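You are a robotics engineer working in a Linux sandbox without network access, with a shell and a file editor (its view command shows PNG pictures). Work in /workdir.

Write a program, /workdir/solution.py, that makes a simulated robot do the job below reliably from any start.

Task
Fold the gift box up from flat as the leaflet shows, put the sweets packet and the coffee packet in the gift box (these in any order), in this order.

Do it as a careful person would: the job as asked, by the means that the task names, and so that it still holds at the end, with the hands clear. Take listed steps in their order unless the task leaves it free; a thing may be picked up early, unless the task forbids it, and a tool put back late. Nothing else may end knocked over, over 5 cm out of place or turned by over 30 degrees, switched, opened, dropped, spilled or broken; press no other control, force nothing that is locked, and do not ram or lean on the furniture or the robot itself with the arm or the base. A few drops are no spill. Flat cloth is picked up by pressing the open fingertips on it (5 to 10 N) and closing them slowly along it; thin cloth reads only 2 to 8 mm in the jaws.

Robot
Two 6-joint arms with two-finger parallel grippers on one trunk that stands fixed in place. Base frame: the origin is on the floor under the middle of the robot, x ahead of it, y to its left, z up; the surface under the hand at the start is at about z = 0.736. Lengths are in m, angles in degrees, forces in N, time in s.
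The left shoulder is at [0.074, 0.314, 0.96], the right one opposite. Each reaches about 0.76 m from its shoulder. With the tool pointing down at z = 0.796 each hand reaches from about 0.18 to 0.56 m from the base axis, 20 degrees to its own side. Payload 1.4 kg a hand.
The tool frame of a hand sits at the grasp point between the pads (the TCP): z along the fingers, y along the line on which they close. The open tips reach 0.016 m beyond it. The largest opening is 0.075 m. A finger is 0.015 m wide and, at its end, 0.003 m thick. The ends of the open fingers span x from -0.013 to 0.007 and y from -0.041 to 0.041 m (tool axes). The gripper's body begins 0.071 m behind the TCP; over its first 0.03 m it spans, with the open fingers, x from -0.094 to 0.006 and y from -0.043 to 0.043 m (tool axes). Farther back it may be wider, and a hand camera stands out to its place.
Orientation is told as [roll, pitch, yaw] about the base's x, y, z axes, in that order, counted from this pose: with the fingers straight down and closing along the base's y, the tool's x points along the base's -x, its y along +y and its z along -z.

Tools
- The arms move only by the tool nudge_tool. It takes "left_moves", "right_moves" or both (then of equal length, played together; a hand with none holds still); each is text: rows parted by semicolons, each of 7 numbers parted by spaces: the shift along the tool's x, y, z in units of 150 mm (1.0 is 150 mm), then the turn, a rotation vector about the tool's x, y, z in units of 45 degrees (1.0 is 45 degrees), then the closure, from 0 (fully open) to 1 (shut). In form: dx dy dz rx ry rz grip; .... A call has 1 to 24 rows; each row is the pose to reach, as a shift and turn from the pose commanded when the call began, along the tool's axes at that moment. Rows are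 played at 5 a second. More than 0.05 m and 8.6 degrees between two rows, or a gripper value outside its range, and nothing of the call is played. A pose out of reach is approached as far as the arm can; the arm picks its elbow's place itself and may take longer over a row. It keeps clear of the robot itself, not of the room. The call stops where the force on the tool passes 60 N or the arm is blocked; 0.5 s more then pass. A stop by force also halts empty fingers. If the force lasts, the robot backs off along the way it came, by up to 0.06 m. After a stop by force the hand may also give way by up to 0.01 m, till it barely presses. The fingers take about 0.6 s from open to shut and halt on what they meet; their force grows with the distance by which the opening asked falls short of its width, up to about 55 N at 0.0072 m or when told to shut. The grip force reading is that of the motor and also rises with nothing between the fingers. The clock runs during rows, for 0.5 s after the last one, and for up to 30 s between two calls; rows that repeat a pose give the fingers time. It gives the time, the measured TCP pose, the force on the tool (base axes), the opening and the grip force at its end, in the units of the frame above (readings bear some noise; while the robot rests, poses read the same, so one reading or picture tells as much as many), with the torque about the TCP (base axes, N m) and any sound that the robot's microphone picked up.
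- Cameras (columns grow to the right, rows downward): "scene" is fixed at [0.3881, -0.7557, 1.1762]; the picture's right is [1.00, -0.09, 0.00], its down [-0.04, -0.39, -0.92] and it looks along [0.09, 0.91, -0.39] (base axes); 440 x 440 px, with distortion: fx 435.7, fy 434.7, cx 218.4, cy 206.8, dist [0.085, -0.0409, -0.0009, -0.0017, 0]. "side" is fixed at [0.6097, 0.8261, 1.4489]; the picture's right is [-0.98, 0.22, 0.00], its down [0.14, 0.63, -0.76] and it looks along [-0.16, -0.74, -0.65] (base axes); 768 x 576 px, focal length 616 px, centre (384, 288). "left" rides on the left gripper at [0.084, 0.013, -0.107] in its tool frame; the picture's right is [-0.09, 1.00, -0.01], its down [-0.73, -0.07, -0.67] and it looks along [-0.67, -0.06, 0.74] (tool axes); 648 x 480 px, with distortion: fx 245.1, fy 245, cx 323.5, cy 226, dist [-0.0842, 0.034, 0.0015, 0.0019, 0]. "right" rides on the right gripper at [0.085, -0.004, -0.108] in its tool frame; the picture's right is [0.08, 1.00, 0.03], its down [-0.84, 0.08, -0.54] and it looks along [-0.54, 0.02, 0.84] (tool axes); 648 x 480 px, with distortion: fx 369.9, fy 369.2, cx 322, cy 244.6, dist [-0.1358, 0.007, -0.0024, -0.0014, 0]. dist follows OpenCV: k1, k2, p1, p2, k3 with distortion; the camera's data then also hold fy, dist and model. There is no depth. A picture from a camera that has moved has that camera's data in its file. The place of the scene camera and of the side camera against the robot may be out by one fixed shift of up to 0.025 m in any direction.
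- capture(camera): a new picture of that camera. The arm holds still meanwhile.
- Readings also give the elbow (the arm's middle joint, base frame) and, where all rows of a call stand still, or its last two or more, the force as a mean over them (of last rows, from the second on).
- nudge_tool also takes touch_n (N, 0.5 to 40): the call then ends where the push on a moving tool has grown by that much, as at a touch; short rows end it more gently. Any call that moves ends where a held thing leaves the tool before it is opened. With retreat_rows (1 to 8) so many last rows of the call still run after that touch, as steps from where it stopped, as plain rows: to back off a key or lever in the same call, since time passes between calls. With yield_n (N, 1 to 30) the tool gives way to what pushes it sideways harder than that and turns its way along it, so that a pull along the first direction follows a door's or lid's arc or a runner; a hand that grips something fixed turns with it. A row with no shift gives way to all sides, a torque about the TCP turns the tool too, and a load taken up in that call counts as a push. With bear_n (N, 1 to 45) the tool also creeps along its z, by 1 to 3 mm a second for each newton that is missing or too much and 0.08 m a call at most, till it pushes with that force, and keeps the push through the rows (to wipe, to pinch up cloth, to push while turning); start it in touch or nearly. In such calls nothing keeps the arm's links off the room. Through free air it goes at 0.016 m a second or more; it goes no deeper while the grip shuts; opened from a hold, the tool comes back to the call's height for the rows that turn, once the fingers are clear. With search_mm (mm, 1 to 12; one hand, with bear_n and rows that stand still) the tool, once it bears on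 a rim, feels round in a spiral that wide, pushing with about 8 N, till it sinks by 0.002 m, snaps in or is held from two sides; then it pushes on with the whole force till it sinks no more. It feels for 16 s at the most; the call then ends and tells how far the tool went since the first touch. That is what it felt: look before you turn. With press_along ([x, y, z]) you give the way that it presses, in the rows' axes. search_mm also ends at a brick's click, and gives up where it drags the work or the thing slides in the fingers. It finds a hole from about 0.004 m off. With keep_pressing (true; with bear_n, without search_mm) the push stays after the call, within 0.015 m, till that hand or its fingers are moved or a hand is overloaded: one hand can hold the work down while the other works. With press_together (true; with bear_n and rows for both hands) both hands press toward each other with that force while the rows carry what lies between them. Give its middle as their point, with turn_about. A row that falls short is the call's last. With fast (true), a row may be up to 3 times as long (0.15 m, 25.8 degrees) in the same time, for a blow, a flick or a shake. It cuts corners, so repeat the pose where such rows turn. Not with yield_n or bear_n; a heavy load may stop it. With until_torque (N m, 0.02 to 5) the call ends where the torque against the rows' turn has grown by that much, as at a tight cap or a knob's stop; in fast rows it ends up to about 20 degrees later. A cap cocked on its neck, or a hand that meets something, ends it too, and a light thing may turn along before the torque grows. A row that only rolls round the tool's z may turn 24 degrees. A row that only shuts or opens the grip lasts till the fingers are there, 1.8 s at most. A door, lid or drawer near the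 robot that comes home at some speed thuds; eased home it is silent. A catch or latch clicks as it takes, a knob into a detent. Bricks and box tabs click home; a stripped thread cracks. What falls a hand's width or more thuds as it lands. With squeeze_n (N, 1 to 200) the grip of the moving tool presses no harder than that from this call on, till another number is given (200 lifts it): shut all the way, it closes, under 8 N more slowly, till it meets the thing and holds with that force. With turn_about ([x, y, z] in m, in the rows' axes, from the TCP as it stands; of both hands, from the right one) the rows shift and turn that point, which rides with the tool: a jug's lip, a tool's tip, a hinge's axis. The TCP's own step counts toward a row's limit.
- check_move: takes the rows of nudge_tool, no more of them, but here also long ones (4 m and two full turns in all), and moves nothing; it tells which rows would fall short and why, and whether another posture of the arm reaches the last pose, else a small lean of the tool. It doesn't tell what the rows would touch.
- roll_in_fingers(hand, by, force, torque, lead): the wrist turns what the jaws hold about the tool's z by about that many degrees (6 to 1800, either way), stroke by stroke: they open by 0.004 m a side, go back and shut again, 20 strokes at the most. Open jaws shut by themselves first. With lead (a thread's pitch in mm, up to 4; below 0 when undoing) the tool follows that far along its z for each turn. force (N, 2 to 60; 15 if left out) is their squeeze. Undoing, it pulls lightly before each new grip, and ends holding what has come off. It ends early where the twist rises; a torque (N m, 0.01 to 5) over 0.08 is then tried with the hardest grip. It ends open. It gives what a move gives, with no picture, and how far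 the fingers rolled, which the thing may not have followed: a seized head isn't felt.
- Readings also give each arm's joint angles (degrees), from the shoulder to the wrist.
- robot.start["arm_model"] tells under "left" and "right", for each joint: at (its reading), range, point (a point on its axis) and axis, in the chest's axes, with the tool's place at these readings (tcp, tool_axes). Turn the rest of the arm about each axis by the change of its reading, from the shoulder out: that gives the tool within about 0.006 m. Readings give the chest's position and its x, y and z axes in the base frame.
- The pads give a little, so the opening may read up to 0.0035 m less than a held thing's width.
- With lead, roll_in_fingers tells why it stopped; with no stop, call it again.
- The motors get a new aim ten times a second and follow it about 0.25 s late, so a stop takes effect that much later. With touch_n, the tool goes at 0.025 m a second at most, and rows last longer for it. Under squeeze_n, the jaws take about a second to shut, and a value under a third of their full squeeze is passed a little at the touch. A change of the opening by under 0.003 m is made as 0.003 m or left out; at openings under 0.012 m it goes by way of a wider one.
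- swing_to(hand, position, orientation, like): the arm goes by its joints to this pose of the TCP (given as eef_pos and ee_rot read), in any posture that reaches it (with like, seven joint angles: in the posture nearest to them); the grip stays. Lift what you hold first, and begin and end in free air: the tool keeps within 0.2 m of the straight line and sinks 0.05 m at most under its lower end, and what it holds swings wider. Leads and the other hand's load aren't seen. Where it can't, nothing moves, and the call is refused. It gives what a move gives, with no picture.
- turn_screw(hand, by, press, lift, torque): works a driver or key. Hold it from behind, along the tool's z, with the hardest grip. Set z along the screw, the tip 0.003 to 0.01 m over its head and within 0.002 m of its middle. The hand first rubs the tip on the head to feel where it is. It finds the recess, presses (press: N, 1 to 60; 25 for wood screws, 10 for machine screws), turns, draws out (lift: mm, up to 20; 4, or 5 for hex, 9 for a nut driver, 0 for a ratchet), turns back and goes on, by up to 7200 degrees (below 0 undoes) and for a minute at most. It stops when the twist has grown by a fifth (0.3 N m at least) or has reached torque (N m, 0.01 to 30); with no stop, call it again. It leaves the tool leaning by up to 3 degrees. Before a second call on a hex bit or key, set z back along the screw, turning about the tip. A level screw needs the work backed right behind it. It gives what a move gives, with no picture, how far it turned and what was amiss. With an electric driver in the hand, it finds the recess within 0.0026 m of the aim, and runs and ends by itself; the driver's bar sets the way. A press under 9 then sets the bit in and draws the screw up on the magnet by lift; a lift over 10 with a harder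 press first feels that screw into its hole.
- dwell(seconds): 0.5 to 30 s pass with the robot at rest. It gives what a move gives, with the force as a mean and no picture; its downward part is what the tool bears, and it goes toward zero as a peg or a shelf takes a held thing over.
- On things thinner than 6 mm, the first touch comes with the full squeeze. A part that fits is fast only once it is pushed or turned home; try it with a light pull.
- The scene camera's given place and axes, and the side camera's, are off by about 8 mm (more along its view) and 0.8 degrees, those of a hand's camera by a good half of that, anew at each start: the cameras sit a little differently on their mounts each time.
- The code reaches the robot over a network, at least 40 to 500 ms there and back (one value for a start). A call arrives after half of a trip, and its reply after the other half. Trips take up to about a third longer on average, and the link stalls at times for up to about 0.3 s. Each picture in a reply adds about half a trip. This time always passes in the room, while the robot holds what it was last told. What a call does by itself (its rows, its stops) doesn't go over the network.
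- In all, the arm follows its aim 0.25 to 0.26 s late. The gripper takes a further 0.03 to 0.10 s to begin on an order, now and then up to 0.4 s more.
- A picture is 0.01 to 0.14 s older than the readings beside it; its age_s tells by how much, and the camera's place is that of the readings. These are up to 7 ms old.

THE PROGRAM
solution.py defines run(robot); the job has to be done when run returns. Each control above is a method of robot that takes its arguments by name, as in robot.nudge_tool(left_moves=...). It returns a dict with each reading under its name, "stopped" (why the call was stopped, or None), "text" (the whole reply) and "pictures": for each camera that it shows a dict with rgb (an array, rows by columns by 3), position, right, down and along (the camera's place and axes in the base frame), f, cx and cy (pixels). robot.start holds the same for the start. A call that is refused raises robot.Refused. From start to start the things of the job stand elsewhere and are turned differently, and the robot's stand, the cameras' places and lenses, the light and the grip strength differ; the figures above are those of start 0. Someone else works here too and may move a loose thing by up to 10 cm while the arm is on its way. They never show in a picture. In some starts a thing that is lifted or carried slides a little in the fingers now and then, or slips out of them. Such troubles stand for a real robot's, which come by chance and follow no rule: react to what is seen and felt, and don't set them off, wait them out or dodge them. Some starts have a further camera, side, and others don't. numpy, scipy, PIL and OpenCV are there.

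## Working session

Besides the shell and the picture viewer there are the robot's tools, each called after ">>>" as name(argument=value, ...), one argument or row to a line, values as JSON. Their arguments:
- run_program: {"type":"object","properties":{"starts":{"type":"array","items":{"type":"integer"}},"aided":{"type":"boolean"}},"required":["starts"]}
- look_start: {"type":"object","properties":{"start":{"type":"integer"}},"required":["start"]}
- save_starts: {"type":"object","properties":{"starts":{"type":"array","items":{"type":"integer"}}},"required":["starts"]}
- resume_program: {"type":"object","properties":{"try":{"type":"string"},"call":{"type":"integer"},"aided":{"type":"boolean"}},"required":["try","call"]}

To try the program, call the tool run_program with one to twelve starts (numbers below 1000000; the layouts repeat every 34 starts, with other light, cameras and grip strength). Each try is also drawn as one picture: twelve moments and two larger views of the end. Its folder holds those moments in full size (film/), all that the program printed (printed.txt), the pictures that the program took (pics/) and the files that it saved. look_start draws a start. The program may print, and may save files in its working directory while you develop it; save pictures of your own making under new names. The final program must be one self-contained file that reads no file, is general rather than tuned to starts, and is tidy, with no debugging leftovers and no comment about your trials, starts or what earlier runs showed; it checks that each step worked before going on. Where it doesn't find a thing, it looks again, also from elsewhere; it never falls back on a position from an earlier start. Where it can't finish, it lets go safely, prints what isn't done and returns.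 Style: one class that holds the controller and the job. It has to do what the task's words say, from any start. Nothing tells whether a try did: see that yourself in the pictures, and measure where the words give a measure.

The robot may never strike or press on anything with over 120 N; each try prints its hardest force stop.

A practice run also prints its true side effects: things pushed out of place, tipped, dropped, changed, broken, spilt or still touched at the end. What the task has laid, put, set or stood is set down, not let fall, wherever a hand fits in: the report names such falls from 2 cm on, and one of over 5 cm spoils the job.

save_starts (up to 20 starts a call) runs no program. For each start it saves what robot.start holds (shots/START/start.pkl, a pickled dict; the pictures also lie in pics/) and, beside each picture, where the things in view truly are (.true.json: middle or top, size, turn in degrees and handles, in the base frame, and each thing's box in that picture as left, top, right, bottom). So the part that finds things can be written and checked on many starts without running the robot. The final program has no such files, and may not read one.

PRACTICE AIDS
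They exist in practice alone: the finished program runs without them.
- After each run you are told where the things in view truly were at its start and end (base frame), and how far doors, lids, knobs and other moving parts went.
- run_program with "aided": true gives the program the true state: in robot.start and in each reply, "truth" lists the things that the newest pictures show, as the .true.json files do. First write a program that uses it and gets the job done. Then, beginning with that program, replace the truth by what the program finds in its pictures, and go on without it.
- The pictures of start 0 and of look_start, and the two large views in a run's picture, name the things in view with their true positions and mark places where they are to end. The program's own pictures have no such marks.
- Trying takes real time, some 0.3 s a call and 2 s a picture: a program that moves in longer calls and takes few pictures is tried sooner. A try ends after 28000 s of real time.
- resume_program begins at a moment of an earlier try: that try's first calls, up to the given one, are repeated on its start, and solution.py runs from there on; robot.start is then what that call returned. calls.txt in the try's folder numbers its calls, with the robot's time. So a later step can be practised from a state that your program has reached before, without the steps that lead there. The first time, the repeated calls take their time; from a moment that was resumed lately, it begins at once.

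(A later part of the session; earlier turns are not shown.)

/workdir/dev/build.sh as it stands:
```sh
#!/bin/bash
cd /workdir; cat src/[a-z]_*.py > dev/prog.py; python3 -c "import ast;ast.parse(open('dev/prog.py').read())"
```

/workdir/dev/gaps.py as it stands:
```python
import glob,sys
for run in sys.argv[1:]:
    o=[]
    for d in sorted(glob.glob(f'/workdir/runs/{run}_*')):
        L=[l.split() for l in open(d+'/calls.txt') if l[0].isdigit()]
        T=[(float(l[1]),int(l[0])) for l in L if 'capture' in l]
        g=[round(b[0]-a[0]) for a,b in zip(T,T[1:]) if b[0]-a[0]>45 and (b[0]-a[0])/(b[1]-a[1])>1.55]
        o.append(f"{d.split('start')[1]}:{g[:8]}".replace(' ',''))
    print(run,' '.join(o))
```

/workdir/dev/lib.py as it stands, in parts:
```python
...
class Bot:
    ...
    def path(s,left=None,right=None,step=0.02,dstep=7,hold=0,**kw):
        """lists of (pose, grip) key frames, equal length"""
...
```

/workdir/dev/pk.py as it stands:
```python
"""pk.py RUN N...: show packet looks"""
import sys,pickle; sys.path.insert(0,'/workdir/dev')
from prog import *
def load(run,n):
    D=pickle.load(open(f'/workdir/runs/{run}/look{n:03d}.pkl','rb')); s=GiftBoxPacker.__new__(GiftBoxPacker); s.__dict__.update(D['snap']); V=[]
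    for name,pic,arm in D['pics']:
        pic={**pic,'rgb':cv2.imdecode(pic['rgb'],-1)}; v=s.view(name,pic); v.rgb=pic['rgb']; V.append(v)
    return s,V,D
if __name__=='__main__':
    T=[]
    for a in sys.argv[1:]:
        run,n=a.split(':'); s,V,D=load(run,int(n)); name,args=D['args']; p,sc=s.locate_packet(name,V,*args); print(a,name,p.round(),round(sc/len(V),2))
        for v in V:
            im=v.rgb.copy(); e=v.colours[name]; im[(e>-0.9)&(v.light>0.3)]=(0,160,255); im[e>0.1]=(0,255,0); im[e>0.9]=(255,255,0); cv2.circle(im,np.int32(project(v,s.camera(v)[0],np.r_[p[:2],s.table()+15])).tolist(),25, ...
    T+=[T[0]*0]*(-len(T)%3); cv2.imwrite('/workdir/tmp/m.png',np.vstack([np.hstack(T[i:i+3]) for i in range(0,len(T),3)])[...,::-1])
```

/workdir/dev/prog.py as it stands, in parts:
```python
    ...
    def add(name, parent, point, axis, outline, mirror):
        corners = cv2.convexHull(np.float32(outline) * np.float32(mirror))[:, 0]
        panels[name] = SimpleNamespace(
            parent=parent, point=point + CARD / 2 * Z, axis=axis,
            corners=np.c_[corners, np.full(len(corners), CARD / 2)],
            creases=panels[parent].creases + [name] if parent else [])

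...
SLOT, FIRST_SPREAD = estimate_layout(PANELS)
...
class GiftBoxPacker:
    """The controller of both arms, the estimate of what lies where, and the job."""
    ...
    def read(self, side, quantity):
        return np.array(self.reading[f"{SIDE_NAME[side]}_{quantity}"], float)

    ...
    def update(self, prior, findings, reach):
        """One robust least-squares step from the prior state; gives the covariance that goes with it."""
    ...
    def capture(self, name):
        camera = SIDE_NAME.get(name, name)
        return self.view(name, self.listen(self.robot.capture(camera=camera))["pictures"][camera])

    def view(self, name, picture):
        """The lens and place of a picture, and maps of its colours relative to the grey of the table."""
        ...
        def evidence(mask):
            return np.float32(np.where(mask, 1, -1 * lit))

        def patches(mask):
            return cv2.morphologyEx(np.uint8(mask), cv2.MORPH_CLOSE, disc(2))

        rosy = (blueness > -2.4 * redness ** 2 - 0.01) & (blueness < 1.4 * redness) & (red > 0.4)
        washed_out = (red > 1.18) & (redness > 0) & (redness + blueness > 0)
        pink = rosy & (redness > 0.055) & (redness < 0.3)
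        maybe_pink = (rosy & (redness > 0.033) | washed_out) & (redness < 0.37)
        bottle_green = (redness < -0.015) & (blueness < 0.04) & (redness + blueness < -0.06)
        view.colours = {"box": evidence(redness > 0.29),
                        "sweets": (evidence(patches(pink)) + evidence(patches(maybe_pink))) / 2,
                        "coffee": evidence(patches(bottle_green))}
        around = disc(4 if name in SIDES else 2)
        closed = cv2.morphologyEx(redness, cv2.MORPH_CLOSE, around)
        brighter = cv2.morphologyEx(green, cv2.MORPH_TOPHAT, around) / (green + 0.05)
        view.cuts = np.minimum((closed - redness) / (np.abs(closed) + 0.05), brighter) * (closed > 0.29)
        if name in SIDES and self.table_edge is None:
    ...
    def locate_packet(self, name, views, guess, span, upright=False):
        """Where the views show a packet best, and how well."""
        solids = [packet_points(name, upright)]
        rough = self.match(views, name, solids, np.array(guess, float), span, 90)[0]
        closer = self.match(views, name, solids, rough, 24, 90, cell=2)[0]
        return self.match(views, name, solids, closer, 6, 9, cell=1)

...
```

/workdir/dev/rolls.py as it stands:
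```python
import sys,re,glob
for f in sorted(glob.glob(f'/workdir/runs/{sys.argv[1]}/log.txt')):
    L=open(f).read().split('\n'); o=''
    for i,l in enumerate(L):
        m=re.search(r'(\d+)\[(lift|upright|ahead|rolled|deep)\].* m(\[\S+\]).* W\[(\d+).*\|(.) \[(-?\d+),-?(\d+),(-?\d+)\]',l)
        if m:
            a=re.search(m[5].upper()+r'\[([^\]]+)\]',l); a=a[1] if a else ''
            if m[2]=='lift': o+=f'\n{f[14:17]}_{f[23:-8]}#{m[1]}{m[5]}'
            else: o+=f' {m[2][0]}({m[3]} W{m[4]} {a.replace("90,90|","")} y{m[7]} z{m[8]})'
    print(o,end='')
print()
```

```bash
cd /workdir; ls runs/161_start228/pics/*.png | sed 's/.*\///' | head -48 | tr '\n' ' '; cat dev/pp.py; cat dev/pcol.py | head -30; python3 dev/gaps.py 161
```

```text
000_left.png 000_right.png 000_scene.png 000_side.png 005_scene.png 006_side.png 007_left.png 008_right.png 011_scene.png 012_side.png 013_left.png 014_right.png 017_scene.png 018_side.png 019_left.png 020_right.png 023_scene.png 024_side.png 025_left.png 026_right.png 028_scene.png 029_side.png 030_left.png 031_right.png 037_left.png 039_scene.png 040_side.png 041_left.png 042_right.png 045_scene.png 046_side.png 047_left.png 048_right.png 054_left.png 059_left.png 062_scene.png 063_side.png 064_left.png 065_right.png 068_scene.png 069_side.png 070_left.png 071_right.png 077_left.png 079_scene.png 080_side.png 081_left.png 082_right.png """pp.py COLS RUN:n RUN:n ... montage of pics"""
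import sys,cv2,glob,numpy as np
n=int(sys.argv[1]); T=[]
for a in sys.argv[2:]:
    run,k=a.split(':')
    for j in k.split(','):
        f=glob.glob(f'/workdir/runs/{run}/pics/{int(j):03d}_*.png')[0]; im=cv2.resize(cv2.imread(f),(1600//n,1200//n),interpolation=cv2.INTER_AREA); cv2.putText(im,f.split('/')[-1],(4,16),0,0.55,(0,255,255),2); T.append(im)
T+=[T[0]*0]*(-len(T)%n); cv2.imwrite('/workdir/tmp/m.png',np.vstack([np.hstack(T[i:i+n]) for i in range(0,len(T),n)]))
import sys,glob,re; sys.path.insert(0,'/workdir/dev')
from pk import *
seen=set()
for d in sorted(glob.glob('/workdir/runs/04[8]_*')+glob.glob('/workdir/runs/05[26]_*')):
    run=d.split('/')[-1]
    for l in open(d+'/log.txt'):
        m=re.match(r'under(\d+) (\w+) \[(.*?)\]',l)
        if not m or (run[4:],m[2]) in seen or m[2]!=sys.argv[1]: continue
        seen.add((run[4:],m[2])); n=int(m[1]) if run!='056_start55' else 10
        s,V,D=load(run,n)
        if len(V)>1: continue
        v=V[0]; p=np.array(eval(m[3]),float); L,W,H=PACKETS[m[2]]; cam=s.camera(v)[0]
        rgb=cv2.GaussianBlur(np.float32(v.rgb),(0,0),.7)/s.whites[v.name]; o=[]
        for pts in ([(x*L,y*W,H) for x in np.linspace(-.4,.4,20) for y in np.linspace(-.38,.38,12)],[(x*L,y*W,0) for x in np.linspace(-.5,.5,20) for y in(-1.3,-1.1,1.1,1.3)]):
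            r,g,b=sample(rgb,project(v,cam,carry(s.on_table(p),pts))[None])[0].T
            f=lambda a:str(np.int32(np.percentile(a,[10,50,90])*1000))
            o.append('red'+f((r-g)/(r+g+.12))+' blue'+f((b-g)/(b+g+.12))+f' L{np.median(r):.2f}')
        print(run[9:],*o,s.whites[v.name].astype(int))
161 228:[] 229:[70,47] 231:[71,97] 232:[73,71] 233:[70,71] 234:[96,68] 235:[68,68] 236:[237,233,214,221,217,214,217,217] 237:[72,72] 238:[70,70] 239:[71,71] 241:[68,69]
```

View /workdir/runs/161_start228/film.png

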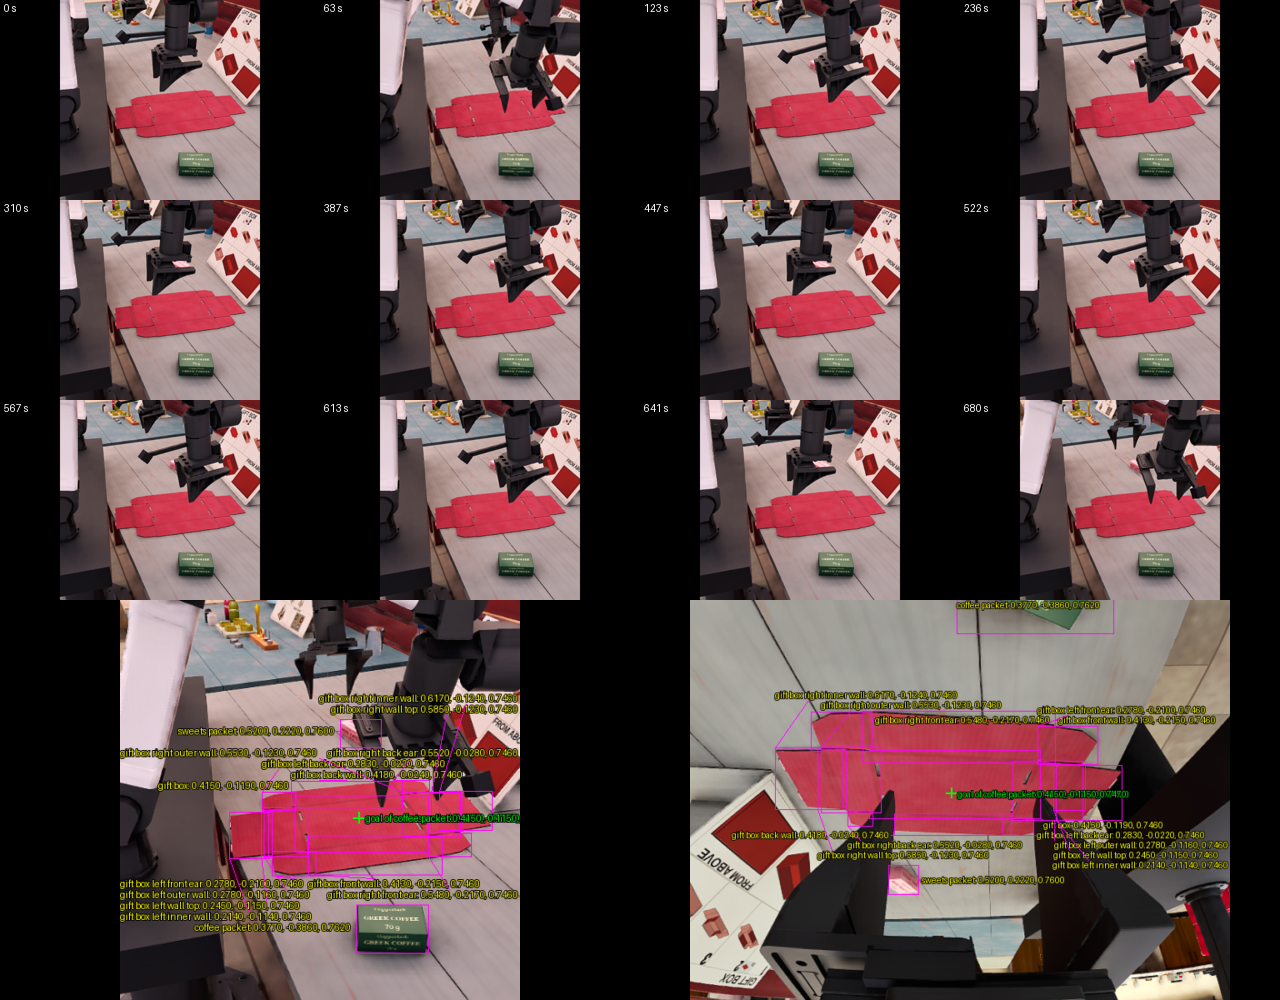

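```bash
cd /workdir; python3 dev/pp.py 3 161_start228:37,41,47,54,59,77; cat dev/pk.py | head -30; cat dev/inbox.py | head -30; cat runs/161_start228/pics/037_left.json | head -c 600
```

```text
"""pk.py RUN N...: show packet looks"""
import sys,pickle; sys.path.insert(0,'/workdir/dev')
from prog import *
def load(run,n):
    D=pickle.load(open(f'/workdir/runs/{run}/look{n:03d}.pkl','rb')); s=GiftBoxPacker.__new__(GiftBoxPacker); s.__dict__.update(D['snap']); V=[]
    for name,pic,arm in D['pics']:
        pic={**pic,'rgb':cv2.imdecode(pic['rgb'],-1)}; v=s.view(name,pic); v.rgb=pic['rgb']; V.append(v)
    return s,V,D
if __name__=='__main__':
    T=[]
    for a in sys.argv[1:]:
        run,n=a.split(':'); s,V,D=load(run,int(n)); name,args=D['args']; p,sc=s.locate_packet(name,V,*args); print(a,name,p.round(),round(sc/len(V),2))
        for v in V:
            im=v.rgb.copy(); e=v.colours[name]; im[(e>-0.9)&(v.light>0.3)]=(0,160,255); im[e>0.1]=(0,255,0); im[e>0.9]=(255,255,0); cv2.circle(im,np.int32(project(v,s.camera(v)[0],np.r_[p[:2],s.table()+15])).tolist(),25,(255,0,255),2); T.append(cv2.resize(im,(432,320)))
    T+=[T[0]*0]*(-len(T)%3); cv2.imwrite('/workdir/tmp/m.png',np.vstack([np.hstack(T[i:i+3]) for i in range(0,len(T),3)])[...,::-1])
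import sys,glob,re; sys.path.insert(0,'/workdir/dev')
from pk import *
R=[]
for f in sorted(glob.glob('/workdir/runs/*/log.txt')):
    run=f.split('/')[-2]; t=open(f).read()
    if 'inbox sweets' not in t: continue
    L=[(m[1],float(m[2])>0.5) for m in re.finditer(r'look(\d+) .*\n.*inbox sweets ([-\d.]+)',t)][-1:]+[(m[1],False) for m in re.finditer(r'look(\d+) .*\n== \d+ packing',t)][:1]
    if run[:3]=='139': L.append((53,True))
    for n,true in L:
        try: s,V,D=load(run,int(n))
        except Exception: continue
        s.views=V; o=[]; s.note=lambda t,_:o.append(t); s.locked={1,-1}; s.seen_in_box('sweets'); R.append((true,float(o[0].split()[2]),o[0].split()[3:],run,V))
R.sort(key=lambda r:r[:2]); print([r[1] for r in R if not r[0]]); print([(r[1],r[2][0]) for r in R if r[0]])
T=[]
for r in [r for r in R if r[0]][:3]+[r for r in R if not r[0]][-1:]:
    for v in r[4][-2:]:
        im=v.rgb.copy(); e=v.colours['sweets']; im[(e>-0.9)&(v.light>0.3)]=(0,160,255); im[e>0.9]=(255,255,0); T+=[cv2.resize(i[:340,120:520],(300,255)) for i in(v.rgb,im)]
cv2.imwrite('/workdir/tmp/m.png',np.vstack([np.hstack(T[i:i+4]) for i in range(0,len(T),4)])[...,::-1])
{"position": [0.4937, 0.3347, 0.9029], "right": [0.9908, 0.1335, 0.0241], "down": [0.0496, -0.5214, 0.8518], "along": [0.1263, -0.8428, -0.5233], "f": 240.7, "cx": 314.5, "cy": 230.8, "fy": 240.8, "dist": [-0.1244, 0.033, 0.0007, 0.0004, 0], "model": "radial", "age_s": 0.112}
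```

View /workdir/tmp/m.png

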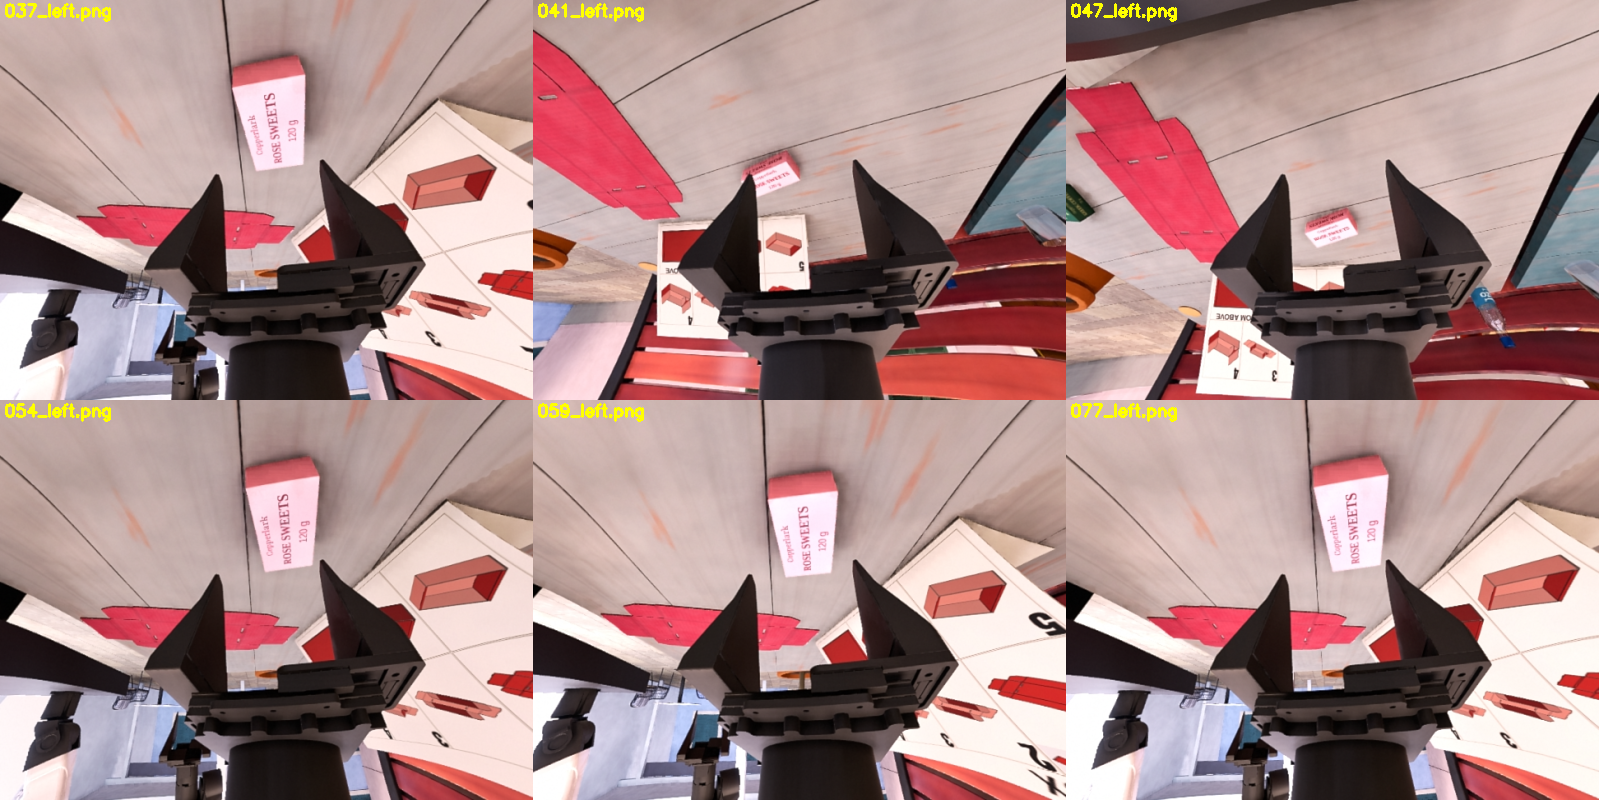

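```bash
cd /workdir; cmp solution.py tmp/cand_161.py && echo "solution = cand_161"; awk '/capture/{if($2-t>100 && t>0) print p, t, "->", $1, $2; t=$2; p=$1}' runs/161_start236/calls.txt | head -3
```

```text
solution = cand_161
285 410.4 -> 349 647.1
351 647.4 -> 410 880.5
428 909.6 -> 483 1123.9
```

```bash
cd /workdir && cat > dev/raw.py <<'E'
"""colour maps of pictures of unaided runs"""
import sys,json,glob,pickle; sys.path.insert(0,'/workdir/dev')
from prog import *
def rawview(f,table=745):
    s=GiftBoxPacker.__new__(GiftBoxPacker); s.state=np.zeros(len(FIRST_SPREAD)); s.state[SLOT['table']]=table; s.whites={}; s.table_edge=300
    s.black_out_arms=lambda v,r:None
    pic=json.load(open(f[:-3]+'json')); pic['rgb']=cv2.imread(f)[...,::-1].copy(); v=s.view('side',pic); v.rgb=pic['rgb']; return s,v
def paint(v):
    im=v.rgb.copy(); e=v.colours['sweets']; im[(e>-0.9)&(v.light>0.3)]=(0,160,255); im[e>0.9]=(255,255,0); return im
E
dev/build.sh; python3 - <<'E'
import sys; sys.path.insert(0,'/workdir/dev')
from raw import *
for n in (37,54,59):
    s,v=rawview(f'/workdir/runs/161_start228/pics/{n:03d}_left.png')
    p,sc=s.locate_packet('sweets',[v],(520,222,110),40)
    rgb=cv2.GaussianBlur(np.float32(v.rgb),(0,0),.7)[110:190,315:350].reshape(-1,3); rgb=rgb[rgb[:,1]>np.median(rgb[:,1])]
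    r,g,b=(rgb/s.whites['side']).T
    print(n,p.round(),round(sc,2),'white',s.whites['side'].round(),'raw',np.median(rgb,0).round(),'red',np.median(r).round(2),np.percentile((r-g)/(r+g+.12),[10,50,90]).round(3),np.percentile((b-g)/(b+g+.12),[10,50,90]).round(3))
    print(' leaflet',v.rgb[160,520],v.rgb[290,560],v.rgb[220,630])
E
for n in 231 237; do ls runs/161_start$n/pics/*.png | sed 's/.*\///;s/.png//' | grep -v "scene\|side" | tail -32 | tr '\n' ' '; echo; done
```

```text
37 [528. 241. 104.] 0.11 white [207. 185. 182.] raw [255. 231. 247.] red 1.23 [-0.01  -0.007 -0.001] [0.038 0.039 0.041]
 leaflet [249 223 214] [255 238 234] [255 231 226]
54 [524. 226. 107.] 0.34 white [197. 176. 173.] raw [255. 220. 234.] red 1.3 [0.009 0.017 0.025] [0.035 0.039 0.041]
 leaflet [229 205 196] [249 226 223] [245 220 216]
59 [526. 242. 110.] -0.02 white [214. 191. 188.] raw [255. 240. 255.] red 1.19 [-0.035 -0.025 -0.02 ] [0.028 0.037 0.041]
 leaflet [211 183 170] [255 246 240] [177 149 145]
452_left 453_right 457_left 524_left 525_right 526_left 528_left 532_left 533_right 542_left 543_right 547_right 629_left 630_right 631_right 633_right 637_left 638_right 647_left 648_right 652_left 653_right 657_left 658_right 662_left 663_right 667_left 668_right 672_left 673_right 679_left 680_right 
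496_left 497_right 501_left 544_left 545_right 546_left 548_left 552_left 553_right 562_left 563_right 567_right 599_left 600_right 601_right 603_right 607_left 608_right 617_left 618_right 622_left 623_right 627_left 628_right 632_left 633_right 637_left 638_right 642_left 643_right 649_left 650_right 
```

```bash
cd /workdir && python3 - <<'E'
import sys; sys.path.insert(0,'/workdir/dev')
from raw import *
T=[]
for st,ns in ((231,('532_left','533_right','637_left','638_right')),(237,('552_left','553_right','607_left','608_right'))):
    A=[];B=[]
    for n in ns:
        s,v=rawview(f'/workdir/runs/161_start{st}/pics/{n}.png'); print(st,n,s.whites)
        A.append(cv2.resize(v.rgb[:340,120:520],(300,230))); B.append(cv2.resize(paint(v)[:340,120:520],(300,230)))
    T+=[np.hstack(A),np.hstack(B)]
cv2.imwrite('/workdir/tmp/m1.png',np.vstack(T)[...,::-1])
E
ls runs/161_start236/pics/*.png | sed 's/.*\///;s/.png//' | awk -F_ '$1>262 && $1<415' | tr '\n' ' '; ls runs/161_start236/film | head -3; sed -n 286,306p runs/161_start236/calls.txt | awk '{printf "%s:%s ",$1,$2}'; python3 dev/pp.py 3 161_start236:284,285,349,350,351,283 ; python3 -c "
import cv2; im=cv2.imread('/workdir/tmp/m.png'); cv2.imwrite('/workdir/tmp/m.png',cv2.resize(im,None,fx=.85,fy=.85,interpolation=cv2.INTER_AREA))"
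```

```text
231 532_left {'side': array([245.28775, 251.31514, 207.71747], dtype=float32)}
231 533_right {'side': array([254.5375 , 253.82742, 241.36609], dtype=float32)}
231 637_left {'side': array([253.95392, 254.20486, 217.15575], dtype=float32)}
231 638_right {'side': array([254.60336, 254.41313, 248.94926], dtype=float32)}
237 552_left {'side': array([211.9245 , 208.14165, 191.39458], dtype=float32)}
237 553_right {'side': array([205.32697, 179.78654, 178.07217], dtype=float32)}
237 607_left {'side': array([211.23282, 207.93433, 189.59953], dtype=float32)}
237 608_right {'side': array([201.46008, 177.03055, 175.80084], dtype=float32)}
270_scene 271_side 272_right 280_scene 281_side 282_right 286_scene 287_side 288_left 289_right 297_scene 298_side 299_right 307_scene 308_side 309_right 313_scene 314_side 315_right 387_scene 388_side 389_right 00_0s.png
01_193s.png
02_683s.png
286:414.7 287:416.4 288:417.8 289:419.4 290:424.2 291:427.1 292:432.4 293:434.6 294:440.1 295:444.1 296:447.1 297:449.8 298:450.6 299:451.9 300:457.4 301:462.8 302:465.5 303:470.9 304:472.0 305:473.4 306:478.9 Traceback (most recent call last):
  File "/workdir/dev/pp.py", line 7, in <module>
    f=glob.glob(f'/workdir/runs/{run}/pics/{int(j):03d}_*.png')[0]; im=cv2.resize(cv2.imread(f),(1600//n,1200//n),interpolation=cv2.INTER_AREA); cv2.putText(im,f.split('/')[-1],(4,16),0,0.55,(0,255,255),2); T.append(im)
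      ~~~~~~~~~~~~~~~~~~~~~~~~~~~~~~~~~~~~~~~~~~~~~~~~~~~~~~~~~^^^
IndexError: list index out of range
```

View /workdir/tmp/m1.png

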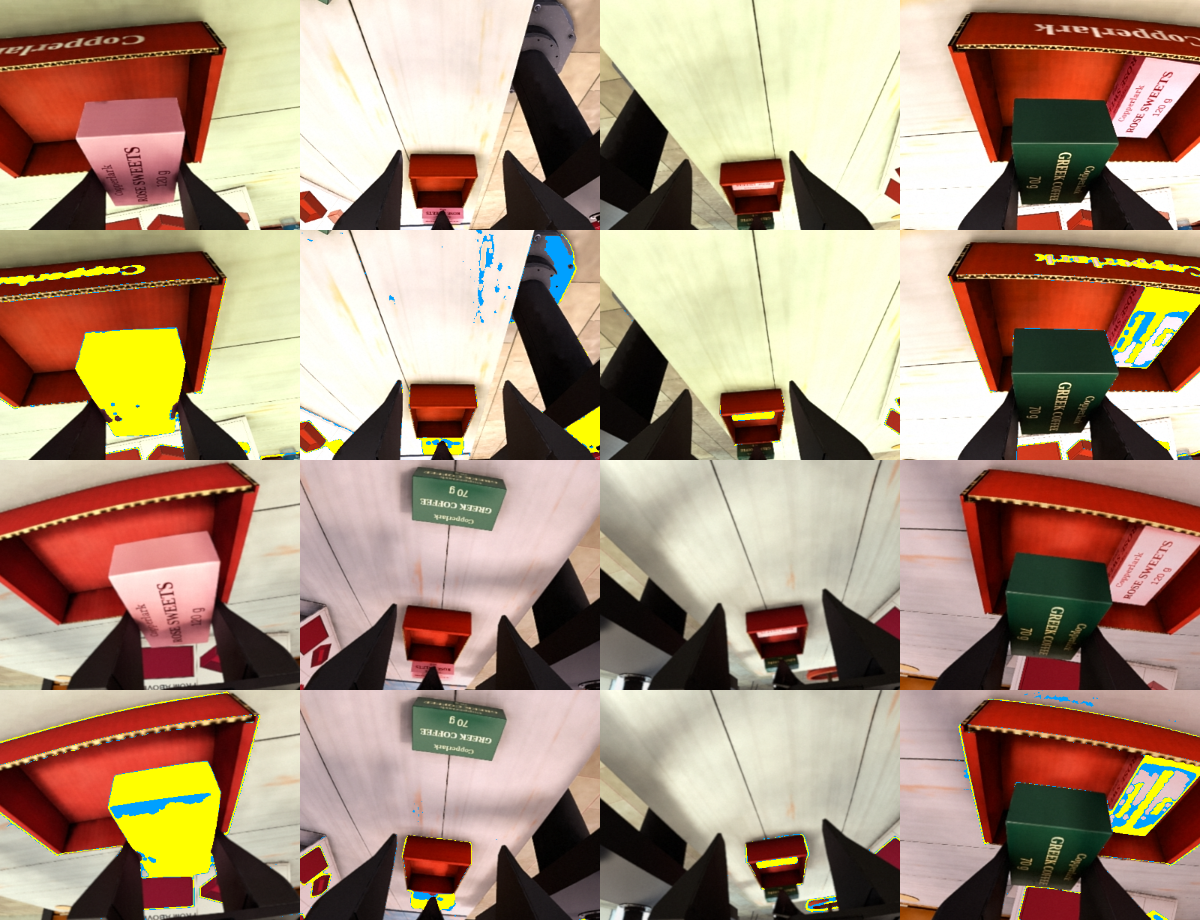

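```bash
cd /workdir && python3 dev/pp.py 3 161_start236:313,314,315,387,388,389 ; python3 -c "
import cv2; im=cv2.imread('/workdir/tmp/m.png'); cv2.imwrite('/workdir/tmp/m.png',cv2.resize(im,None,fx=.85,fy=.85,interpolation=cv2.INTER_AREA))"; for n in 235 237; do awk '/capture/{if($2-t>60 && t>0 && ($2-t)/($1-p)>2) {print p; exit}; t=$2; p=$1}' runs/161_start$n/calls.txt | while read p; do sed -n "$p,$((p+19))p" runs/161_start$n/calls.txt | awk '{if(NR>1)printf "%.1f ",$2-t; t=$2}'; echo; done; done; sed -n 285,304p runs/161_start236/calls.txt | awk '{if(NR>1)printf "%.1f ",$2-t; t=$2}'
```

```text
4.3 1.8 1.4 1.6 4.8 2.8 5.5 2.2 5.5 4.0 3.0 2.7 1.0 1.4 5.5 5.4 3.9 4.4 1.2 
4.5 1.8 1.9 1.7 5.1 3.0 5.6 2.5 5.7 4.1 3.2 2.7 1.0 1.6 5.6 5.6 2.7 5.6 1.2 
4.3 1.7 1.4 1.6 4.8 2.9 5.3 2.2 5.5 4.0 3.0 2.7 0.8 1.3 5.5 5.4 2.7 5.4 1.1 
```

View /workdir/tmp/m.png

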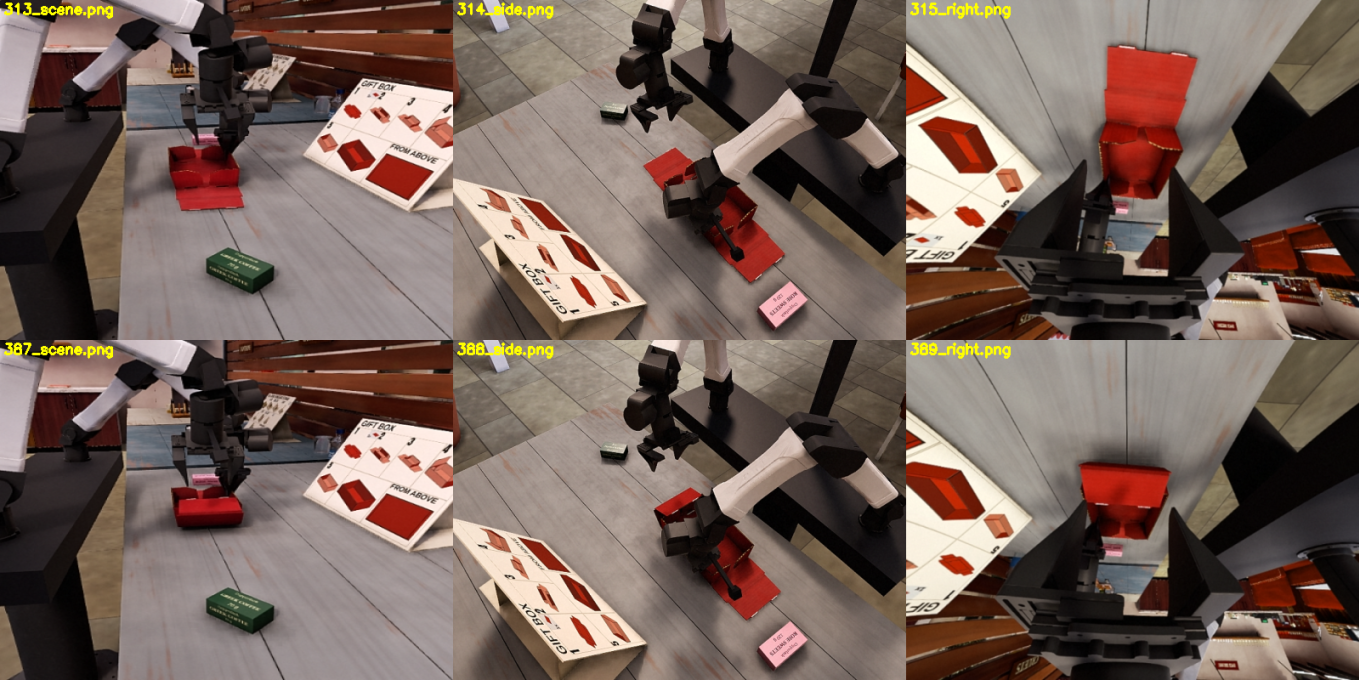

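```bash
cd /workdir; python3 dev/rolls.py "15[39]_*" | cut -c1-230; python3 dev/rolls.py "1[0-4]*" | awk '{print}' | grep -v "9[4-9]\.[0-9],[0-9.]* y1[01][0-9] z[0-9]*)$" | cut -c1-230 | tail -12; ls runs/161_start236
```

```text
153_240#73r u([1,4,1] W82 90,91|90.1,1,1 y104 z44) r([1,0,1] W85 89,90|88.6,95.0,36.9 y75 z36) d([1,2,1] W86 89.1,96.9,55.2 y106 z13)
153_240#97l u([-2,-2,0] W87 90.4,1,1 y105 z41) r([-2,3,0] W87 89,89|88.2,98.8,19 y71 z40) d([-2,-2,0] W87 88.8,97.7,52.3 y105 z13)
159_178#57r u([1,6,0] W82 91,92|90.5,1,1 y103 z44) r([0,0,0] W85 89,91|88.3,94.5,36.6 y71 z36) d([0,5,0] W86 89.4,98.3,53.2 y103 z13)
159_178#72l u([1,-5,0] W86 90,94|90.4,1,1 y106 z43) r([0,0,0] W87 89,89|87.0,92.0,30 y71 z40) d([0,-4,-1] W87 88.8,98.3,46.8 y108 z23)
159_201#58r u([0,5,-1] W82 89,89|84.5,1,1 y106 z42) r([-1,1,-1] W86 89,89|86.2,83.4,46.8 y71 z38) d([0,4,-1] W86 89,90|88.8,98.2,50.7 y102 z16)
159_201#76l u([-2,-5,0] W88 89,89|86.7,1,1 y105 z42) r([-1,1,-1] W88 89,89|88.3,98.9,32.0 y75 z36) d([-1,-4,0] W88 89.4,98.7,52.0 y106 z16)
159_215#64r u([1,4,0] W81 91,94|90.5,1,1 y105 z41) r([0,-1,0] W85 89,90|88.0,94.5,37.0 y72 z35) d([0,3,0] W86 90.4,99.1,52.0 y105 z15)
159_215#82l u([-1,-5,0] W88 90,94|90.0,1,1 y104 z43) r([-1,1,-1] W88 89,92|87.6,91.7,36.2 y72 z36) d([-1,-4,0] W88 90.3,99.5,48.6 y104 z14)
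159_217#65r u([-1,6,0] W84 90,91|90.4,1,1 y104 z44) r([-1,0,0] W86 89,91|88.4,98.2,24 y70 z39) d([-1,4,0] W86 90,91|89.6,98.4,50.7 y107 z18)
159_217#80l u([0,-5,0] W88 89,91|87.6,1,1 y106 z42) r([0,1,-1] W88 89,89|86.7,88.4,38.2 y71 z39) d([0,-4,-1] W88 88.8,98.4,49.6 y104 z18)
159_219#56r u([-1,7,1] W85 89.5,1,1 y104 z44) r([-2,2,1] W86 89,90|84.9,82.1,41.1 y70 z43) d([-1,6,1] W86 89,90|88.7,97.7,52.7 y104 z14)
159_219#80l u([-1,-6,-1] W88 90,91|90.4,1,1 y107 z44) r([-1,-1,-1] W88 89.3,98.8,30.6 y75 z36) d([-1,-4,-1] W88 89.5,98.3,51.9 y108 z13)
159_240#88r u([-1,6,-1] W84 90.4,1,1 y102 z44) r([0,-1,0] W85 90.2,94.3,33.7 y72 z37) d([0,4,0] W86 90.0,95.9,57.3 y105 z12)
159_240#109l u([-2,-3,1] W87 90,91|90.4,1,1 y105 z39) r([-3,2,1] W87 88.9,98.5,24 y73 z39) d([-2,-3,1] W87 89.0,98.3,53.3 y105 z12)

132_159#64r u([0,7,1] W81 90,1,1 y105 z41) r([0,2,1] W84 89,90|88,87,43 y73 z34) d([0,5,1] W85 93,90|90,91,55 y106 z19)
132_159#84l u([0,-8,-2] W88 89,91|86,1,1 y104 z43) r([0,-2,-1] W88 89,89|87,90,40 y71 z37) d([1,-6,-1] W88 89,98,53 y104 z14)
132_163#59r u([0,5,1] W83 89,92|88,1,1 y106 z43) r([-1,1,0] W85 89,91|88,92,36 y70 z37) d([0,6,0] W86 91,90|90,98,51 y104 z16)
132_163#75l u([-1,-5,-1] W88 90,1,1 y104 z44) r([-2,1,-1] W88 89,89|86,82,48 y75 z39) d([-1,-4,-1] W88 89,98,54 y106 z11) r([-1,3,0] W88 89,110|85.6,-4,122.6 y69 z44) d([0,0,0] W88 89,108|85.5,-6,124.9 y104 z40) r([0,2,1] W91 118,
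calls.txt
film
film.png
pics
printed.txt
solution.py
```

```bash
cd /workdir; cp dev/prog.py tmp/prog_old.py; python3 - <<'E'
p='src/c_sight.py'; t=open(p).read()
old='''        pink = rosy & (redness > 0.055) & (redness < 0.3)
        maybe_pink = (rosy & (redness > 0.033) | washed_out) & (redness < 0.37)
'''
new='''        overexposed = (rgb[..., 0] > 251) & (rgb[..., 2] > rgb[..., 1] + 4) & (blueness > 0.016) & (blueness < 0.08)
        pink = (rosy & (redness > 0.055) | overexposed) & (redness < 0.3)
        maybe_pink = (rosy & (redness > 0.033) | overexposed | washed_out) & (redness < 0.37)
'''
assert old in t; open(p,'w').write(t.replace(old,new))
E
dev/build.sh; cat > solution.py <<'E'
def run(robot):
    s = robot.start
    print({k: s[k] for k in s if k.endswith(("eef_pos", "ee_rot", "width", "_force"))})
    for camera in ("right", "scene", "left"):
        robot.capture(camera=camera)
E
```

```text
(no output)
```

>>> resume_program(
  try="161_start236",
  call=295,
  aided=true,
)

```text
start 236: the program ran to its end; ended at 445 s after 3 calls; force stops 0; side effects: giftbox back is still touched; giftbox right inner is still touched; picture: runs/162_start236/film.png
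truly, at the start (base frame, m): gift box middle [0.446, -0.021, 0.737], turned -130.0 degrees; sweets packet middle [0.374, 0.245, 0.751], turned -59.0 degrees; gift box inside top [0.449, -0.023, 0.738], turned -130.0 degrees; coffee packet middle [0.405, -0.425, 0.752], turned -47.0 degrees; gift box front wall middle [0.372, 0.041, 0.737], turned to 0.0 degrees (shut 90.0, open 0.0); gift box right inner wall middle [0.317, -0.176, 0.737], turned to 0.0 degrees (shut 90.0, open 0.0); gift box right wall top middle [0.337, -0.151, 0.737], turned to 0.0 degrees (shut 90.0, open 0.0); gift box left front ear middle [0.459, 0.143, 0.737], turned to 0.0 degrees (shut 90.0, open 0.0); gift box right outer wall middle [0.358, -0.126, 0.737], turned to 0.0 degrees (shut 90.0, open 0.0); gift box right back ear middle [0.432, -0.184, 0.737], turned to 0.0 degrees (shut 90.0, open 0.0); gift box right front ear middle [0.287, -0.064, 0.737], turned to 0.0 degrees (shut 90.0, open 0.0); gift box left outer wall middle [0.533, 0.085, 0.737], turned to 0.0 degrees (shut 90.0, open 0.0); gift box left wall top middle [0.554, 0.11, 0.737], turned to 0.0 degrees (shut 90.0, open 0.0); gift box back wall middle [0.519, -0.082, 0.737], turned to 0.0 degrees (shut 90.0, open 0.0); gift box left inner wall middle [0.574, 0.135, 0.737], turned to 0.0 degrees (shut 90.0, open 0.0); gift box left back ear middle [0.604, 0.023, 0.737], turned to 0.0 degrees (shut 90.0, open 0.0)
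truly, at the end (base frame, m): gift box middle [0.378, 0.059, 0.737], turned -89.0 degrees; sweets packet middle [0.418, 0.369, 0.751], turned 0.0 degrees; gift box inside top [0.382, 0.059, 0.738], turned -89.0 degrees; coffee packet middle [0.405, -0.425, 0.752], turned -47.0 degrees; gift box right inner wall middle [0.379, -0.024, 0.779], turned to 67.4 degrees (shut 90.0, open 0.0); gift box right wall top middle [0.379, -0.048, 0.796], turned to 65.4 degrees (shut 90.0, open 0.0); gift box right outer wall middle [0.379, -0.05, 0.766], turned to 87.7 degrees (shut 90.0, open 0.0); gift box right front ear middle [0.338, -0.046, 0.769], turned to 89.5 degrees (shut 90.0, open 0.0); gift box right back ear middle [0.418, -0.045, 0.767], turned to 90.7 degrees (shut 90.0, open 0.0); gift box left back ear middle [0.416, 0.165, 0.767], turned to 89.6 degrees (shut 90.0, open 0.0); gift box back wall middle [0.447, 0.06, 0.766], turned to 85.4 degrees (shut 90.0, open 0.0); gift box left outer wall middle [0.376, 0.197, 0.737], turned to 0.6 degrees (shut 90.0, open 0.0); gift box left front ear middle [0.335, 0.166, 0.769], turned to 84.9 degrees (shut 90.0, open 0.0); gift box front wall middle [0.307, 0.059, 0.766], turned to 81.3 degrees (shut 90.0, open 0.0); gift box left wall top middle [0.376, 0.229, 0.737], turned to -0.0 degrees (shut 90.0, open 0.0); gift box left inner wall middle [0.376, 0.261, 0.738], turned to -0.0 degrees (shut 90.0, open 0.0)
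truly, parts that move: gift box front wall turns from 90 (shut) to 0 (open) degrees: 0 at the start, 0 to 144.9 on the way, 81.3 at the end; gift box right inner wall turns from 90 (shut) to 0 (open) degrees: 0 at the start, 0 to 67.4 on the way, 67.4 at the end; gift box right wall top turns from 90 (shut) to 0 (open) degrees: 0 at the start, 0 to 65.4 on the way, 65.4 at the end; gift box left front ear turns from 90 (shut) to 0 (open) degrees: 0 at the start, -18.9 to 148 on the way, 84.9 at the end; gift box right outer wall turns from 90 (shut) to 0 (open) degrees: 0 at the start, -0.1 to 90.8 on the way, 87.7 at the end; gift box right back ear turns from 90 (shut) to 0 (open) degrees: 0 at the start, 0 to 157.5 on the way, 90.7 at the end; gift box right front ear turns from 90 (shut) to 0 (open) degrees: 0 at the start, -18.9 to 145.9 on the way, 89.5 at the end; gift box left outer wall turns from 90 (shut) to 0 (open) degrees: 0 at the start, 0 to 0.7 on the way, 0.6 at the end
{'left_eef_pos': [0.4486, 0.1251, 0.7685], 'left_ee_rot': [-4.1, -18.7, -89.7], 'left_force': [7.2, -2.8, 2.7], 'left_width': 0.002, 'left_grasp_force': 55.5, 'right_eef_pos': [0.3766, -0.029, 0.7876], 'right_ee_rot': [2.7, -0.7, 0.6], 'right_force': [-2.0, 0.7, 5.3], 'right_width': 0.0478, 'right_grasp_force': 0.4}
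```

```bash
cd /workdir && cp tmp/cand_161.py solution.py; d=$(ls -d runs/[0-9]* | tail -1); ls $d/pics/*.png; cat > dev/cmpcol.py <<'E'
import sys,glob,pickle,re,time; sys.path[:0]=['/workdir/dev','/workdir/tmp']
import prog,prog_old,numpy as np,cv2
t0=time.time(); n=0; seen=set(); worst=[]
for d in sorted(glob.glob('/workdir/runs/*/log.txt'),reverse=True):
    run=d.split('/')[-2]
    for m in re.finditer(r'^(under|find)(\d+) sweets',open(d).read(),re.M):
        if (run[4:],m[1]) in seen or time.time()-t0>150: continue
        k=int(m[2])
        try: D=pickle.load(open(f'/workdir/runs/{run}/look{k:03d}.pkl','rb'))
        except Exception: continue
        seen.add((run[4:],m[1])); R=[]
        try:
            for P in (prog_old,prog):
                s=P.GiftBoxPacker.__new__(P.GiftBoxPacker); s.__dict__.update(D['snap']); s.table_edge=300
                V=[s.view(nm,{**pic,'rgb':cv2.imdecode(pic['rgb'],-1)}) for nm,pic,_ in D['pics']]
                if m[1]=='under': p,sc=s.locate_packet('sweets',V,*D['args'][1][:2]); o=0
                else:
                    (p,sc),(_,o)=sorted((s.locate_packet('sweets',V,(410,y,0),305) for y in(300,-300)),key=lambda f:-f[1])
                R.append((p,sc/len(V),o/len(V)))
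        except Exception as e: continue
        n+=1; dp=np.linalg.norm((R[0][0]-R[1][0])[:2])
        if dp>3 or abs(R[0][1]-R[1][1])>0.04 or R[1][2]-R[0][2]>0.02: print(run,m[1],f'moved {dp:.0f} score {R[0][1]:.2f}->{R[1][1]:.2f} other {R[0][2]:.2f}->{R[1][2]:.2f}')
print(n,'compared')
E
python3 dev/cmpcol.py | tail -32; python3 - <<'E'
import sys; sys.path.insert(0,'/workdir/dev')
from raw import *
for n in (37,54,59,77):
    s,v=rawview(f'/workdir/runs/161_start228/pics/{n:03d}_left.png')
    p,sc=s.locate_packet('sweets',[v],(520,222,110),40); print(n,p.round(),round(sc,2))
E
```

```text
runs/162_start236/pics/336_right.png
runs/162_start236/pics/337_scene.png
runs/162_start236/pics/338_left.png
132_start163 find moved 4 score 0.49->0.51 other 0.01->0.01
102 compared
37 [525. 226. 107.] 0.79
54 [524. 225. 107.] 0.79
59 [524. 227. 107.] 0.79
77 [525. 225. 107.] 0.78
```

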